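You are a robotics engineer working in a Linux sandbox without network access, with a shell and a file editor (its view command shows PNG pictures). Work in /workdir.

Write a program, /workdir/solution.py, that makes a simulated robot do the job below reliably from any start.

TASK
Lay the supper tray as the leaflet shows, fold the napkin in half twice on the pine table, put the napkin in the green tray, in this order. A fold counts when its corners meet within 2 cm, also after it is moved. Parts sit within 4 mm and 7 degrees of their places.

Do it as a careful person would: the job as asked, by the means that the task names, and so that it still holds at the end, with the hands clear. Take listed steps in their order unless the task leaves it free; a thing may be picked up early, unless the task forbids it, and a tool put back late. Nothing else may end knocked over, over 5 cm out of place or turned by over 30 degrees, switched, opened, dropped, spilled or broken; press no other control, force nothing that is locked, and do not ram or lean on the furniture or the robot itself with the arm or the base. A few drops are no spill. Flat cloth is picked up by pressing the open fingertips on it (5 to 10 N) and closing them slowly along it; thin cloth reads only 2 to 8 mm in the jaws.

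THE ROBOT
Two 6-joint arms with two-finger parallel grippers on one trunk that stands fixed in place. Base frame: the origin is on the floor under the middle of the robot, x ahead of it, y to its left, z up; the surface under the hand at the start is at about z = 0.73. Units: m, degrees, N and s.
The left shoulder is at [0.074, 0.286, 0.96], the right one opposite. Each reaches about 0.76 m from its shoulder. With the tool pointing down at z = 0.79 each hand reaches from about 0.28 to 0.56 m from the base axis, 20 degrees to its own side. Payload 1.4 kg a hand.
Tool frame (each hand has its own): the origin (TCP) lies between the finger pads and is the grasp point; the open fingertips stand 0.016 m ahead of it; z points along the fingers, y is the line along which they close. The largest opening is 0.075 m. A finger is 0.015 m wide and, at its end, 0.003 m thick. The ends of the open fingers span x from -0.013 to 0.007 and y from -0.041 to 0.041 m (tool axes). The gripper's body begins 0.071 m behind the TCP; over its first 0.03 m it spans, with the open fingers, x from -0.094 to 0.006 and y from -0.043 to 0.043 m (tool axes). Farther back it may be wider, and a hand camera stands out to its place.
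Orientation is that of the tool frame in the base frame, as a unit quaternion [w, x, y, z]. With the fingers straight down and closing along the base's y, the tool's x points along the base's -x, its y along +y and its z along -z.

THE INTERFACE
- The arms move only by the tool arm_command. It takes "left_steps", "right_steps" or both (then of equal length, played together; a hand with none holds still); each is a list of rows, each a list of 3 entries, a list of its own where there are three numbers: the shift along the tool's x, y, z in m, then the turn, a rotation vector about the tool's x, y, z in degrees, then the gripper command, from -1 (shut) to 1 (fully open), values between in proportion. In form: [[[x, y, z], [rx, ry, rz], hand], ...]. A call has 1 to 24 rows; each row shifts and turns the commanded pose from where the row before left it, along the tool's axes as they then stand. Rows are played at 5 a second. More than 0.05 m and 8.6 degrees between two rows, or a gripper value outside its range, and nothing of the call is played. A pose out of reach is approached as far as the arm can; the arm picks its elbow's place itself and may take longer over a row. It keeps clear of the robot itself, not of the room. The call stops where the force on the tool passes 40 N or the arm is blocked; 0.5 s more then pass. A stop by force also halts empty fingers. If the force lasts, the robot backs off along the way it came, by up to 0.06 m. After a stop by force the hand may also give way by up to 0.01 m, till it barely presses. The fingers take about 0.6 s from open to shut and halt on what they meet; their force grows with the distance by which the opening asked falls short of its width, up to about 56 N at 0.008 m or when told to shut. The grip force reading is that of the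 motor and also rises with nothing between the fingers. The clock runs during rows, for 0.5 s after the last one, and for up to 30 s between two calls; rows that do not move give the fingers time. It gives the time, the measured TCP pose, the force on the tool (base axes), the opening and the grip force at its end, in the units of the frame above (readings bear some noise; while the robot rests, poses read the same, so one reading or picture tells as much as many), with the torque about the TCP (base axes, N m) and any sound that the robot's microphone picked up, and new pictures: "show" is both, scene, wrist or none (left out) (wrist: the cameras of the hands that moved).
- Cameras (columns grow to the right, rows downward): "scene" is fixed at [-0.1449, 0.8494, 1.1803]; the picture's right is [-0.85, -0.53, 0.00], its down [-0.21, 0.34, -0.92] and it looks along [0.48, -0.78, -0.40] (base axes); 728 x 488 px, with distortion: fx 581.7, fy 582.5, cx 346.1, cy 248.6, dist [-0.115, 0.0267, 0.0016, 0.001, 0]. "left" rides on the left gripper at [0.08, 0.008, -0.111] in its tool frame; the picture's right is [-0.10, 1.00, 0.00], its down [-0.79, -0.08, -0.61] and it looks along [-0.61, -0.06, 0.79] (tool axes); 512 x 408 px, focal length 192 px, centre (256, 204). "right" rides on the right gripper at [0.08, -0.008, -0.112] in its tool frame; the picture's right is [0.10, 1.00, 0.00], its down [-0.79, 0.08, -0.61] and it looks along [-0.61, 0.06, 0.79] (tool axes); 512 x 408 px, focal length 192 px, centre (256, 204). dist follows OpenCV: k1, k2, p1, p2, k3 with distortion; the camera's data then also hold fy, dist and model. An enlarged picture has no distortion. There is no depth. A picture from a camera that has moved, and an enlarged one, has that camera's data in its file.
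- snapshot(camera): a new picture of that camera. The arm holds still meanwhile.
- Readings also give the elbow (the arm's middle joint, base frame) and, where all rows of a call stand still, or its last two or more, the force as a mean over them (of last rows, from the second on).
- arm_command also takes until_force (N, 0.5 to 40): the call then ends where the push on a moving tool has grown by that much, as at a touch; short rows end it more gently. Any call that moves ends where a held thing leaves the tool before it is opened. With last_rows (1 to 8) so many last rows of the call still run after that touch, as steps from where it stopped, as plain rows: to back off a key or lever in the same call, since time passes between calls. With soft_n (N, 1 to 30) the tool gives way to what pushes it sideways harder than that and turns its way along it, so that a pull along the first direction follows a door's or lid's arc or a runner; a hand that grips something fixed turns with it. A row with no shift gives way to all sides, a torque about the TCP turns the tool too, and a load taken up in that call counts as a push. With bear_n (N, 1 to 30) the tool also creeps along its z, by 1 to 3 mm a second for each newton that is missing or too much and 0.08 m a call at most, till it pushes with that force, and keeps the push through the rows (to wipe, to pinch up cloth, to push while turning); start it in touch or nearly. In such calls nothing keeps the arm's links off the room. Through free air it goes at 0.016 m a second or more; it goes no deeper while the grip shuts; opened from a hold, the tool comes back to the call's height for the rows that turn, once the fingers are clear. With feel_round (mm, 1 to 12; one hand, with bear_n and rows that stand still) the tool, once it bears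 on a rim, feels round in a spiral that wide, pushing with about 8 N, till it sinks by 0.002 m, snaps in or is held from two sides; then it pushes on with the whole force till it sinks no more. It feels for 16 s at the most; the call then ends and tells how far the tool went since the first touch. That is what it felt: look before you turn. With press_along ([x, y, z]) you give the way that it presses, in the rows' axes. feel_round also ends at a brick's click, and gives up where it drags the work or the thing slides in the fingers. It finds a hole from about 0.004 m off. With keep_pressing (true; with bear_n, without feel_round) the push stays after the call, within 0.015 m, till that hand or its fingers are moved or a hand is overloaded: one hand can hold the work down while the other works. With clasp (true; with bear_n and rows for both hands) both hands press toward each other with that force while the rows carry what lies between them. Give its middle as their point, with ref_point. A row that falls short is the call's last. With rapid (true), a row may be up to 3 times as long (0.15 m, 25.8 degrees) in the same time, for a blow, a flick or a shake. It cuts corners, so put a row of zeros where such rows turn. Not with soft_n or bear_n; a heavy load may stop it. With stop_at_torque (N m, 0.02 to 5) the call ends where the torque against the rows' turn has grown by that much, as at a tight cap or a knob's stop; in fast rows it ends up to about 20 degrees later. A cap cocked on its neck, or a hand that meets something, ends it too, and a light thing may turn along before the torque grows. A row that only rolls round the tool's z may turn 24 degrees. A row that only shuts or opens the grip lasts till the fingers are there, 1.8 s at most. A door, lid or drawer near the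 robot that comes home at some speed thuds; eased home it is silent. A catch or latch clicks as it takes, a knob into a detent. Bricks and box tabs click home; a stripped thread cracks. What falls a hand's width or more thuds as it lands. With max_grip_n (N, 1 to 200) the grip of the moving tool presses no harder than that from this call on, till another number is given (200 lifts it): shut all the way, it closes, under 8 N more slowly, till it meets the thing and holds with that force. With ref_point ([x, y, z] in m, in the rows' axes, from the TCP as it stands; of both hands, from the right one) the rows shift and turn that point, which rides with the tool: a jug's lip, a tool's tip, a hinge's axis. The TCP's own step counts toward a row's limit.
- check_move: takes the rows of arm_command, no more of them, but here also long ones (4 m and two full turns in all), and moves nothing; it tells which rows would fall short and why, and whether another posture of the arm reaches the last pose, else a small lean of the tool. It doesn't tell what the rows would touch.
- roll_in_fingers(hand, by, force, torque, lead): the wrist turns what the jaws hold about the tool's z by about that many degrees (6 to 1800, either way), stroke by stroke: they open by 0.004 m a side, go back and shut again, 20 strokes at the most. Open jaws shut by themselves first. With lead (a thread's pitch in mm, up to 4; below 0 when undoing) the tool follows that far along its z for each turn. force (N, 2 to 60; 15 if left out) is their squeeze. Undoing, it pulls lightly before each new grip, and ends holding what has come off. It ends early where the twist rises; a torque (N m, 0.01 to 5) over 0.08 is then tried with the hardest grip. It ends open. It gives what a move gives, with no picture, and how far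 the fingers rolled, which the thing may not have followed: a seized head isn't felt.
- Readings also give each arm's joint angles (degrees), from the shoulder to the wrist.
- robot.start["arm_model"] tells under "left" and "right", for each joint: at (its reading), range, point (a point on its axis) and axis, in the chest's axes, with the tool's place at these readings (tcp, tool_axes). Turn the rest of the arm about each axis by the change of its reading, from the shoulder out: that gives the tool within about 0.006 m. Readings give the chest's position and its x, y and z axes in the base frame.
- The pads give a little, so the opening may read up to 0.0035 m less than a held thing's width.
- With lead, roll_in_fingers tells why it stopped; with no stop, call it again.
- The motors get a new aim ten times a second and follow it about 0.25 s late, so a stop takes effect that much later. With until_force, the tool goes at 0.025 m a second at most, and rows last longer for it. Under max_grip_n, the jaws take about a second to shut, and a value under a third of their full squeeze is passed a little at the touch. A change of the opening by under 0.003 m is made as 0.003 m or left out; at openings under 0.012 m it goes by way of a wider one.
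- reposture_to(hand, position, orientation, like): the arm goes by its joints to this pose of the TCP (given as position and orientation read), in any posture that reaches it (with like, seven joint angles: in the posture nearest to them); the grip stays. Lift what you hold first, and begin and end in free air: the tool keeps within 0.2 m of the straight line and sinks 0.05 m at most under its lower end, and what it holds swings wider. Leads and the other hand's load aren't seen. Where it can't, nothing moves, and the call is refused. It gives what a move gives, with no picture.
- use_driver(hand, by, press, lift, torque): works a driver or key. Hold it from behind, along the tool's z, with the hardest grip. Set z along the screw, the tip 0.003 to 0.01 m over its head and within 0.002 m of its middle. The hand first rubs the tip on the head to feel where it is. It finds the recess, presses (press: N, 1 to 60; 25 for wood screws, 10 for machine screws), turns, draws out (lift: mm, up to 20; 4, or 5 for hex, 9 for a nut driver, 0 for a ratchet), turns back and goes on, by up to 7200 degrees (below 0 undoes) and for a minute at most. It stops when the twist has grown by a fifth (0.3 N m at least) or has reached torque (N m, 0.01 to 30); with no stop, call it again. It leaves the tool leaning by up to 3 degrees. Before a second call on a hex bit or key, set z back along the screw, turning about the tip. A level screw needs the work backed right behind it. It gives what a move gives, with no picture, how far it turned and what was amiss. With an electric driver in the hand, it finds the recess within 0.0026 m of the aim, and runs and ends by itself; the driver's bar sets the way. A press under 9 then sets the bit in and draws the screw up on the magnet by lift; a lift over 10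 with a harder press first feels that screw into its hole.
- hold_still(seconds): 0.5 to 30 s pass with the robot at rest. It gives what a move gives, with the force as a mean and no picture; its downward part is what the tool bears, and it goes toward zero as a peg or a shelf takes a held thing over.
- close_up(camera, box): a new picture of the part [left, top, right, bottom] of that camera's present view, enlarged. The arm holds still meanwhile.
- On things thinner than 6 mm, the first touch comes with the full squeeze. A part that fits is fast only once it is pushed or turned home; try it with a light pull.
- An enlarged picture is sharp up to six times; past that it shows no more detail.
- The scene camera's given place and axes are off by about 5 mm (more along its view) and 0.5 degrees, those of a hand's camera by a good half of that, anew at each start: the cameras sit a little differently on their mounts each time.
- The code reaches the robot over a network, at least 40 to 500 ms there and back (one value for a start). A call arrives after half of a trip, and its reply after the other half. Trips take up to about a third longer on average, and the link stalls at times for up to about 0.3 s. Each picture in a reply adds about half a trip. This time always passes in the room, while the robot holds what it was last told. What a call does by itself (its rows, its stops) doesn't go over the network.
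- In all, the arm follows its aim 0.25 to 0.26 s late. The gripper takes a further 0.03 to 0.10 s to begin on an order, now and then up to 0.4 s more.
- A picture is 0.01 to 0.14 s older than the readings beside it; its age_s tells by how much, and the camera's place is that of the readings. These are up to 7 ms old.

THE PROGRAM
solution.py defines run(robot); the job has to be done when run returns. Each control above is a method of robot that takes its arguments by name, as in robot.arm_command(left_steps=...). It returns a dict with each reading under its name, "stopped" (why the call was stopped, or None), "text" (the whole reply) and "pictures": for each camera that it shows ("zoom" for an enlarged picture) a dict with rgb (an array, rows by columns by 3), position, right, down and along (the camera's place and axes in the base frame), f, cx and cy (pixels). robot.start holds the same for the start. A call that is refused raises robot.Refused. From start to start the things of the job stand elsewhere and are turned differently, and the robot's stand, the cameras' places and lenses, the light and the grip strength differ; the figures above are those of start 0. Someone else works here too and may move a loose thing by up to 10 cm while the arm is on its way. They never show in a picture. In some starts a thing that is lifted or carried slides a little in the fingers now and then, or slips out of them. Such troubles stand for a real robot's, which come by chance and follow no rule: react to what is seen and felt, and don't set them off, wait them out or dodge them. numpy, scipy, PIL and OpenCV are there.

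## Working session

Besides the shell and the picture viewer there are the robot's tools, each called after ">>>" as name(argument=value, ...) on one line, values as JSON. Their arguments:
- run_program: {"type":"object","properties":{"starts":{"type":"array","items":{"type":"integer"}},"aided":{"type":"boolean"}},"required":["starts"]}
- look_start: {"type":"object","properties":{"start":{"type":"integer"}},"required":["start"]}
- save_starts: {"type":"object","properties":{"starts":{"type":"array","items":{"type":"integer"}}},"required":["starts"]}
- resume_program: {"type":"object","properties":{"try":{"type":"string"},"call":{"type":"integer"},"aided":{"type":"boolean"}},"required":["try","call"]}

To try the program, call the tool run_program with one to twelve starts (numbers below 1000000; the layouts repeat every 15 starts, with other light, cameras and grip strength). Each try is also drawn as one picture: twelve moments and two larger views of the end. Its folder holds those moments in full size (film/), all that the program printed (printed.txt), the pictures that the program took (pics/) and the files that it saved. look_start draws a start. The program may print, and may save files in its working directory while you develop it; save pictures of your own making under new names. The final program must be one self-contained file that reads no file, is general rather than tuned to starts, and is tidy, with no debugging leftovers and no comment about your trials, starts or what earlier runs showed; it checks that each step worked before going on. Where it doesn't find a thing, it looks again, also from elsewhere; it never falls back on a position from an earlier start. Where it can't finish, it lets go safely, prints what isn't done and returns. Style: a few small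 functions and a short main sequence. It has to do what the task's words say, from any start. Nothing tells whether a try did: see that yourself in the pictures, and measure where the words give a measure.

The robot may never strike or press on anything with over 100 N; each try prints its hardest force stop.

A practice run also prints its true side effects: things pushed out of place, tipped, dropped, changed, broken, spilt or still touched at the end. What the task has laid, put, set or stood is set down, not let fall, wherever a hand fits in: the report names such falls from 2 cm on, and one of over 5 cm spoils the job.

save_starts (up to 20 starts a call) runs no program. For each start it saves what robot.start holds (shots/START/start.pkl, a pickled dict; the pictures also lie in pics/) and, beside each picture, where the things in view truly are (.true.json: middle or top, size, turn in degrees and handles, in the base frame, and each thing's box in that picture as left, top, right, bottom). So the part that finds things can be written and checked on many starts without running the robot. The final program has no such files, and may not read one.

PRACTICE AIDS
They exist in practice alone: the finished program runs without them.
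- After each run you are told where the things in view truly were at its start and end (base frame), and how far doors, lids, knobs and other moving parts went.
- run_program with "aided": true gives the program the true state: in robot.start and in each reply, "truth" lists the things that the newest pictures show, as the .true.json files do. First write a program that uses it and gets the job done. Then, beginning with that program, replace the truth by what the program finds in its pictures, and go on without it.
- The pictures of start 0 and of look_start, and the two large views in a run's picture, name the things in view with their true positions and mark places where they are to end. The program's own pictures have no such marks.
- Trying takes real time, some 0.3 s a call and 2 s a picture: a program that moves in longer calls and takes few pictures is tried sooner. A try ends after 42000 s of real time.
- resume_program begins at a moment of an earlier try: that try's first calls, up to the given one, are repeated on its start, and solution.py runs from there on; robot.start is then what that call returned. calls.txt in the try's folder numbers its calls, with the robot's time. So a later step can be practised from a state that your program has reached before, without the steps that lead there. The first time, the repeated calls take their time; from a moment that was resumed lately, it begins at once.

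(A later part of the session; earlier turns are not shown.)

```bash
cd /workdir; ls; wc -l src/*.py
```

```text
dev
pics
runs
shots
solution.py
src
start0
  190 src/a_base.py
  143 src/b_models.py
  300 src/c_seeing.py
   98 src/d_moving.py
  107 src/e_survey.py
  192 src/f_finding.py
  173 src/g_laying.py
  112 src/h_touch.py
  162 src/i_napkin.py
  383 src/j_folding.py
   68 src/k_main.py
 1928 total
```

```bash
cd /workdir; cat src/j_folding.py
```

```text
# ---------------------------------------------------------------- folding the napkin

GATHERING = 0.049    # the opening from which the jaws gather the first fold
INSET = 0.016        # how far from the napkin's sides they do so


def extent(values):
    if len(values) < 10:
        raise Failed("the napkin's edge is not in sight")
    return np.quantile(values, (0.002, 0.998))


def ends_of(view, frame, height=0.0):
    """Where the napkin begins and ends along this frame's y axis."""
    x, y = cloth_points(from_above(view, TABLE + height), frame).T
    TRACE("NOTE ends", np.round(extent(y[np.abs(x) < 0.02]) * 1e3))  # DEV
    return extent(y[np.abs(x) < 0.02])


def end_of_strip(view, frame, side):
    """How far the middle of the strip's left (1) or right (-1) end lies from this frame's origin."""
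    x, y = cloth_points(from_above(view), frame).T
    edge = extent(y[np.abs(x) < 0.02])[int(side > 0)]
    hem = extent(x[np.abs(y - edge + side * 0.025) < 0.01])[1]
    TRACE("NOTE end", round((hem - NAPKIN / 4) * 1e3), round(edge * 1e3))  # DEV
    return np.array([np.clip(hem - NAPKIN / 4, -0.015, 0.015), edge, 0])


def side_of(view, frame):
    """Of the napkin's side at this frame's origin: where it begins and ends along x, and where it lies along y."""
    masks = from_above(view)
    masks["cloth"] = ndimage.binary_dilation(masks["cloth"], iterations=7, mask=masks["pale"])    # seen flat, it pales
    x, y = cloth_points(masks, frame).T
    outward = y * view.arm.side
    near, far = extent(x[(outward < -0.02) & (outward > -0.06)])
    TRACE("side", view.arm.hand, round(near * 1e3), round(far * 1e3))  # DEV
    return near, far, view.arm.side * extent(outward[np.abs(x) < 0.03])[1]


def from_side(arm, frame, spot):
    """The tool's pose at this spot when it faces the napkin's side as squarely as the arm's reach allows."""
    for yaw in (90, 83, 76):
        with contextlib.suppress(Failed):
            choices = [frame[:3, :3] @ pointing(-arm.side * yaw, tilt) for tilt in range(5, 41, 5)]
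            return tips_at(spot, reaching(arm, [spot, spot + HOVER * UP], choices, GATHERING))
    raise Failed("the napkin is out of reach")


def aim_at_middle(arms, frame, biases):
    """The hands' poses on the middles of the napkin's two sides, and how much of each side's length is in rucks."""
    sides = {arm: frame @ pose((0, arm.side * NAPKIN / 2, 0)) for arm in arms}
    targets = {arm: from_side(arm, frame, apply(sides[arm], (0, -arm.side * INSET, CLOTH))) for arm in arms}
    rucks = {}
    for (arm, view), bias in zip(hover(targets, GATHERING).items(), biases):
        near, far, edge = side_of(view, sides[arm])
        if abs(edge) > 0.025 or abs(near + far) > 0.06:
            spread_napkin(arms, rucked=True)
            raise Failed("the napkin's side is not where it was seen")
        targets[arm] = from_side(arm, frame, apply(sides[arm], ((near + far) / 2 + bias, edge - arm.side * INSET, CLOTH)))
        rucks[arm] = NAPKIN - (far - near)
    return targets, rucks


def pinch_ridge(frame, targets):
    """Pinch up a ridge across the napkin; for each hand, how much more than half of the cloth lies beyond it."""
    press(targets, 9)
    for arm in targets:
        feel_height(arm, CLOTH)
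    rub(targets, 0.018)
    TRACE("napkin", "gathered")  # DEV
    ease_off(targets, 0.005, 0.011)
    reply, ridge = shut(list(targets), 0.009, show="wrist"), 0.021
    TRACE("napkin", "pinched")  # DEV
    return np.array([side_of(look(arm, reply), pose(tip(arm) + arm.side * INSET * frame[:3, 1], frame[:3, :3]))[1]
                     for arm in targets]) + ridge - NAPKIN / 2


def take_by_middle(arms):
    """Spread the napkin and pinch up its middle line, one hand at each side; its frame and the hands' poses."""
    biases = np.zeros(2)
    for leeway in np.linspace(0, 0.005, 9):    # each try leaves a crease
        frame = spread_napkin(arms, rucked=leeway > 0)
        targets, rucks = aim_at_middle(arms, frame, biases)
        rucked = {arm: targets[arm] for arm in arms if not -0.018 < rucks[arm] < 0.01 + 4 * leeway}
        if not rucked:
            skews = pinch_ridge(frame, targets)
            if np.ptp([*skews, 0]) < 0.0095 + leeway and all(0.0004 < arm.opening < 0.004 for arm in arms):
                return frame, targets
            biases = np.clip(biases + 0.004 * np.sign(skews) * (np.abs(skews) > 0.008), -0.005, 0.005)
        print("Trying the first fold again:", "the napkin is rucked" if rucked else "its middle line was missed")
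        smooth(rucked or targets)
    raise Failed("the fingers do not get hold of the napkin's middle line")


def rub(targets, opening):
    """Slowly close or open the fingers while they press at these poses."""
    stroke({arm: [(target, width, arm.load) for width in np.linspace(arm.asked, opening, 7)[1:]]
            for arm, target in targets.items()})


def smooth(targets):
    """Draw a ridge flat by opening the fingers while they press on either side of it."""
    grip(list(targets), 0.032)
    press(targets, 9)
    rub(targets, WIDE)
    TRACE("napkin", "smoothed")  # DEV
    ease_off(targets, 0.01, 0.03, HOVER)


def place_for_strip(arm):
    """Where the napkin is to lie after its first fold: beyond the tray, its left end in easy reach of this arm."""
    def strain(middles, yaw):
        wrist = middles + (apply(flat_pose(0, 0, 0, yaw), (-0.085, 0.14, 0)) - arm.chain.points[0])[:2]
        too_far = np.maximum(np.linalg.norm(wrist, axis=1) - 0.455, 0)
        return (0.0004 * yaw) ** 2 + 0.015 * (middles[:, 1] - wish[1, 3]) ** 2 + 0.013 * too_far ** 2

    gaps = {"green tray": 0.05, "tray": 0.022, "stand": 0.025, "leaflet": 0.005}
    wish = flat_pose(arm.estimate.get("tray")[0] + 0.22, -0.125)
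    return free_place(arm.estimate, (0.1, NAPKIN / 2), gaps, wish, strain)[0]


def fold_across(arms):
    """The first fold: lift the napkin by its middle line and lay it down with both halves trailing."""
    estimate, place = arms[0].estimate, place_for_strip(arms[1])
    TRACE("NOTE strip", np.round(place[:2, 3] - [estimate.get("tray")[0], 0], 3), round(yaw_of(place[:3, 0])))  # DEV
    frame, targets = take_by_middle(arms)
    axes = {arm: frame[:3, :3].T @ targets[arm][:3, :3] for arm in arms}
    half = np.linalg.norm(tip(arms[0]) - tip(arms[1])) / 2 + 0.001
    hem = apply(place, np.linspace((0.1, -half, 0.005), (0.1, half, 0.005), 9))
    run = np.clip(min(box_gaps(estimate, hem + 0.05 * UP, ["leaflet"]).min() - 0.045,
                      0.66 - np.linalg.norm((hem[0] - arms[1].chain.points[0])[:2])), 0, 0.04)
    TRACE("NOTE strip", "run", round(run * 1e3))  # DEV

    def station(arm, base, x, height, lean):
        point = apply(base, (x, arm.side * half, height))
        leans = sorted(range(0, 61, 5), key=lambda other: abs(other - lean))
        return tips_at(point, reaching(arm, [point], [base[:3, :3] @ leaned(axes[arm], AHEAD, a) for a in leans], 0))

    move({arm: [shifted(arm.tool(), 0.04 * UP), station(arm, frame, 0, 0.175, 10),
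                station(arm, place, 0.1 + run, 0.17, 40)] for arm in arms}, step=0.02)
    check_held(arms)
    # On this arc the cloth stays taut, so its hems trail and can't buckle under.
    way = [(0.095 + run, 0.15, 40), (0.0, 0.128, 40), (-0.052, 0.085, 35), (-0.078, 0.035, 25), (-0.09, 0.012, 25)]
    move({arm: [station(arm, place, *stop) for stop in way] for arm in arms}, step=0.02)
    check_held(arms)
    move({arm: [shifted(arm.tool(), (-0.002, 0, 0.004))] for arm in arms}, opening=0.016)
    move({arm: [shifted(arm.tool(), by) for by in ((-0.006, 0, 0.025), (0, 0, 0.075))] for arm in arms}, step=0.015)
    expect_napkin(arms, place[:3, 3])


def scoop_end(arm, end):
    """Gather both layers at this frame's origin: one finger holds them down, the other sweeps in from the table.

    It tells the hand's axes, and how far beyond the strip's middle line the hand holds.
    """
    wide, narrow, force, depth = 0.052, 0.022, 6, 0.044
    axes = reaching(arm, [apply(end, (0, -0.02, height)) for height in (0, HOVER)],
                    [end[:3, :3] @ pointing(0, tilt) for tilt in range(20, 36, 2)], wide)

    def sweep(opening):
        rolled = leaned(axes, -end[:3, 1], np.degrees(step / opening))
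        return finger_at(apply(end, (0, -depth, 2 * CLOTH)), rolled, -end[:3, 1], opening)

    # A thin hold means that the cloth slid away under the inner finger, so that finger is then set lower.
    for step, thinnest, straight_hem in ((0.002, 0.00205, 1), (0.001, 0.0018, 0), (0.0014, 0.0014, 0)):
        end = end @ pose(end_of_strip(hover({arm: sweep(wide)}, wide)[arm], end, 1) * (straight_hem, 1, 1))
        press({arm: sweep(wide)}, force)
        feel_height(arm, CLOTH)
        TRACE("tips", arm)  # DEV
        stroke({arm: [(sweep(opening), opening, force) for opening in np.linspace(wide, narrow, 8)[1:]]})
        ease_off({arm: advanced(arm.tool(), 0.3 * difference(arm.tool(), sweep(narrow)))}, 0.004, 0.008)
        TRACE("tips", arm)  # DEV
        shut([arm], 0.007)
        for _ in range(3):
            if arm.opening > 0.004:    # the hem stands across the jaws; it turns when they move off it
                grip([arm], 0.018, 2)
                steer({arm: shifted(arm.tool(), 0.006 * end[:3, 0])})
                grip([arm], 0.0, 3)
                thinnest = min(thinnest, 0.0018)
                TRACE("NOTE unjam", round(arm.opening * 1e3, 1))  # DEV
        TRACE("tips", arm)  # DEV
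        TRACE("picture0", arm)  # DEV
        TRACE("napkin", "scooped")  # DEV
        if thinnest < arm.opening < 0.004:
            return axes, (tip(arm) - end[:3, 3]) @ end[:3, 0]
        grip([arm], narrow, 2)
        move({arm: [shifted(arm.tool(), HOVER * UP)]}, step=0.012)
    raise Failed("the fingers do not hold the two layers neatly")


def find_folded(arms, shares, within):
    """The frame of the napkin, which should be folded to these shares of its depth and width."""
    corners, model = find_napkin(arms)[0], SQUARE * (*shares, 0) * NAPKIN / 2
    frame = frame_of(corners, model)
    if np.linalg.norm(corners - apply(frame, model), axis=1).max() > within:
        raise Failed("the napkin's corners do not meet")
    return frame


def crease(arm, edge, spots, yaw, opening):
    """Press the fold at this frame's origin flat, with the fingertips at these spots."""
    def target(x, y):
        point = apply(edge, (x, y, 3 * CLOTH))
        choices = [edge[:3, :3] @ pointing(yaw, tilt) for tilt in (10, 15, 20, 25, 30, 35, 5)]
        return {arm: tips_at(point, reaching(arm, [point, point + HOVER * UP], choices, opening))}

    edge = edge @ pose(ends_of(hover(target(0, -0.02), opening)[arm], edge, 0.008)[1] * LEFT)
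    for spot in spots:
        move({arm: [shifted(target(*spot)[arm], 0.04 * UP)]})
        press(target(*spot), 8)
        ease_off(target(*spot), 0.01, 0.025, 0.04)


def stripe_gaps(view, end):
    """Where along this frame's x axis the stripe next to the napkin's open end is covered or bent."""
    x, y = ((GRID[from_above(view, TABLE + 4 * CLOTH)["white"]] - end[:2, 3]) @ end[:2, :2]).T
    bins, lines = np.linspace(-0.06, 0.06, 16), []
    for skew in np.arange(-0.25, 0.26, 0.05):
        cells = np.histogram2d(x, y - skew * x, (bins, np.linspace(0.018, 0.066, 13)))[0]
        lines += list((cells[:, 1:] + cells[:, :-1]).T > 0)
    return bins[1:][~max(lines, key=np.sum)] - 0.004


def skim(arm, way, opening):
    """Go down from the first of these poses to the second, and on through the others close above the cloth."""
    move({arm: way[:1]}, opening=opening)
    move({arm: way[1:2]}, step=0.012)
    steer({arm: way[1]})
    move({arm: way[2:]}, step=0.008)


def lay_wings(arm, end):
    """Where a corner of the top layer stays turned back, hook a finger under it and tip it over; the end's frame."""
    arc = np.array([(0.03, 0.105, 0.06), (0.03, 0.105, 0.011), (0.04, 0.062, 0.01), (0.045, 0.055, 0.022),
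                    (0.047, 0.04, 0.029), (0.05, 0.02, 0.022), (0.05, 0.005, 0.012), (0.05, -0.02, 0.011),
                    (0.05, -0.02, 0.06)])
    choices = [leaned(pointing(0, tilt), -LEFT, lean) for lean in (20, 10, 0) for tilt in (20, 15, 25, 30, 10, 35, 5)]
    side = 0
    for _ in range(4):
        above = apply(end, (0, 0.04, 0.04))
        axes = reaching(arm, [above + HOVER * UP], [end[:3, :3] @ pointing(0, tilt) for tilt in (20, 25, 30)], 0.016)
        view = look(arm, move({arm: [tips_at(above + HOVER * UP, axes)]}, opening=0.016, show="wrist"))
        end = end @ pose(ends_of(view, end)[0] * LEFT)
        gaps = stripe_gaps(view, end)
        TRACE("NOTE gaps", np.round(gaps * 1e3))  # DEV
        TRACE("napkin", "wings")  # DEV
        if not len(gaps):
            break
        side = -side if side and np.ptp(gaps) > 0.06 else np.copysign(1, gaps.mean())
        points = apply(end, arc * (side, 1, 1))
        axes = reaching(arm, points, [end[:3, :3] @ choice for choice in choices], 0)
        skim(arm, [tips_at(point, axes) for point in points], 0.0)
    return end


def press_corner(arm, end):
    """Stroke the outermost corner out and press it down, as it may have been bent."""
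    points = apply(end, [(0.035, 0.055, 0.05), (0.035, 0.055, 0.011), (0.063, 0.022, 0.01)])
    axes = reaching(arm, points, [end[:3, :3] @ pointing(0, tilt) for tilt in (20, 15, 25, 30, 10, 35, 5)], 0.028)
    skim(arm, [tips_at(point, axes) for point in points], 0.028)
    target = tips_at(points[-1] - 0.007 * UP, axes)
    stroke({arm: [(target, arm.asked, force) for force in (0, 3, 6, 8, 8)]})
    ease_off({arm: target}, 0.01, 0.025, HOVER)


def fold_along(arms):
    """The second fold: roll the strip's left end over to its right end, low above the cloth, and stroke it out."""
    left, right = arms
    strip = find_folded(arms, (0.48, 1), 0.02)
    TRACE("napkin", "FOLD1")  # DEV
    move({left: [lookout(0.3, 0.2, 1.02, -10, 15)]})
    # Left round, the first fold is a stiff tube that would wind up instead of bending over.
    crease(right, strip @ flat_pose(-0.24 * NAPKIN, 0.08, 0, 90), [(x, -0.012) for x in (-0.05, -0.03, 0.03, 0.05)], -90, 0.04)
    TRACE("napkin", "pressed")  # DEV
    axes, beyond = scoop_end(right, strip @ pose(NAPKIN / 2 * LEFT))
    end = strip @ pose(-NAPKIN / 2 * LEFT)
    last = reaching(right, [apply(end, (0, y, 0.01)) for y in (-0.02, 0.04)],
                    [end[:3, :3] @ pointing(0, tilt) for tilt in (20, 25, 30, 15)], 0.016)

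    def station(y, height):
        point, share = apply(end, (beyond + 0.003, y, height)), np.interp(y, (0.12, 0.25), (1, 0))
        return tips_at(point, reaching(right, [point], [turn(share * turn_of(last @ axes.T)) @ axes], 0))

    way = [(0.279, 0.034), (0.244, 0.052), (0.14, 0.052), (0.08, 0.045)]
    for stops in (way, way[-1:], way[-1:]):
        reply = move({right: [station(*stop) for stop in stops]}, step=0.012, show="wrist")
        check_held([right])
        slid = end_of_strip(look(right, reply), end, -1)
        end = end @ pose(slid)
        if slid[1] > -0.012:
            break
    move({right: [station(0.047, 0.045), station(0.035, 0.018)]}, step=0.012)
    TRACE("napkin", "down")  # DEV
    move({right: [station(0.033, 0.013)]}, step=0.006, opening=0.016)
    move({right: [station(-0.0225, 0.011), station(-0.0225, 0.06)]}, step=0.012)
    end = lay_wings(right, end)
    press_corner(right, end)
    expect_napkin(arms, apply(end, (0, NAPKIN / 4, 0)))
    TRACE("scene", apply(end, (0, 0.08, 0)), 0.14)  # DEV


def take_by_fold(arm, edge):
    """Slide one finger under the fold at this frame's origin and shut the other on it; the hand's tilt."""
    wide, lift, outward = 0.04, 0.027, edge[:3, 1]
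    axes = reaching(arm, [apply(edge, (0, y, z)) for y, z in ((-0.03, 0.02), (0, 0.02), (0, 0.02 + HOVER))],
                    [edge[:3, :3] @ leaned(pointing(0, tilt), -LEFT, lean)
                     for lean in (58, 52, 45) for tilt in np.arange(5, 41, 2.5)], wide)

    def below(y, height=0.002, opening=wide, flatter=0):
        return finger_at(apply(edge, (0, y, height)), leaned(axes, -outward, flatter), outward, opening)

    more = next((more for more in (8, 4) if ease_of(arm, below(-0.008, lift, 0, more), 0) > 0.7), 0)
    TRACE("NOTE more", more)  # DEV
    # A thin hold has only the outer layer. A fold that has no overhang gets one when its foot is pushed in.
    for depth, thinnest in ((0.019, 0.00185), (0.029, 0.0016), (0.036, 0.001)):
        fold = ends_of(hover({arm: below(0.012)}, wide)[arm], edge, 0.008)[1]
        if abs(fold) > 0.03:
            raise Failed("the fold is not where it was seen")
        press({arm: below(fold + 0.01)}, 2.5)
        felt = (arm.tool() - below(0))[2, 3]
        stroke({arm: [(below(fold + y, felt + 0.002), wide, 0.3) for y in np.linspace(0.01, -depth - 0.003, 6)]})
        TRACE("drift", "under", {arm: below(fold - depth, felt + 0.002)})  # DEV
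        TRACE("tips", arm)  # DEV
        # The better the jaws are in line with the cloth, the less they roll its outer layer round the fold.
        rows = [(0.008, wide, more / 2)] + [(lift - 0.3 * width, width, more) for width in np.linspace(wide, 0, 7)]
        stroke({arm: [(below(fold - depth, felt + height, width, flatter), width, 0) for height, width, flatter in rows]})
        TRACE("tips", arm)  # DEV
        TRACE("HELD", round(arm.opening * 1e3, 1))  # DEV
        TRACE("napkin", "held")  # DEV
        if arm.opening > thinnest:
            return np.degrees(np.arcsin(edge[:3, 0] @ axes[:, 2]))
        grip([arm], wide, 2)
        move({arm: [below(fold + 0.015, felt + lift)]}, step=0.015)
    raise Failed("the fingers do not get hold of the fold")


def draw_into_tray(arm, tilt):
    """Draw the napkin over the green tray's rim, its open end trailing, and lay it down inside."""
    green = arm.estimate.where("green tray")

    def station(y, height, lean):
        for ahead, back, raised in itertools.product((0, 0.01, 0.025), range(0, 41, 8), (0, 12, 24)):
            axes = green[:3, :3] @ leaned(pointing(0, tilt - back), -LEFT, lean - raised)
            target = tips_at(apply(green, (ahead, y, height)), axes)
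            if ease_of(arm, target, 0.016) > 0.6 and allowed(arm, [shifted(target, -0.005 * AHEAD)], arm.asked):
                TRACE("station", ahead, back, raised)  # DEV
                return target
        raise Failed("the green tray is out of reach")

    move({arm: [shifted(arm.tool(), (0, 0.02, 0.03))]}, step=0.012)
    for stop in [(-0.17, 0.075, 42), (-0.07, 0.065, 42), (0, 0.055, 42), (0.066, 0.04, 30), (0.07, 0.025, 25)]:
        move({arm: [station(*stop)]}, step=0.016)
        check_held([arm])
    TRACE("scene", tip(arm) - (0, 0.06, 0.02), 0.17)  # DEV
    TRACE("napkin", "carried")  # DEV
    grip([arm], 0.016, 2)
    for stop in [(0.1, 0.07, 25), (0.08, 0.13, 12)]:
        move({arm: [station(*stop)]}, step=0.02)


def put_away(arms):
    """Crease the napkin's last fold, take it there and put it in the green tray."""
    left, right = arms
    edge = find_folded(arms, (0.48, 0.51), 0.027) @ pose(NAPKIN / 4 * LEFT)
    TRACE("napkin", "FOLD2")  # DEV
    crease(right, edge, [(x, -0.02) for x in (0.04, -0.04, 0)], 0, 0.014)    # so that it can't roll when it is gripped
    TRACE("napkin", "creased")  # DEV
    if np.linalg.norm((edge[:3, 3] - left.chain.points[0])[:2]) > 0.655:    # too far for the left hand
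        spot = apply(edge, (0, -0.025, 2 * CLOTH))
        pull({right: [(spot, spot + 0.06 * edge[:3, 1])]})
        edge = edge @ pose(0.06 * LEFT)
        TRACE("napkin", "drawn")  # DEV
    move({right: [shifted(right.tool(), (-0.035, 0, 0.065)), lookout(0.33, -0.33, 0.95, 20, 5)]})
    TRACE("scene", edge[:3, 3], 0.12)  # DEV
    draw_into_tray(left, take_by_fold(left, edge))
    inside = np.abs(cloth_points(overview(arms), left.estimate.where("green tray"))).max(axis=1) < GREEN_HALF + 0.01
    TRACE("NOTE inside", round(inside.mean(), 3), len(inside))  # DEV
    TRACE("scene", left.estimate.get("green tray")[:3], 0.14)  # DEV
    TRACE("napkin", "TRAY")  # DEV
    if inside.mean() < 0.95:
        raise Failed("the napkin is not inside the green tray")
```

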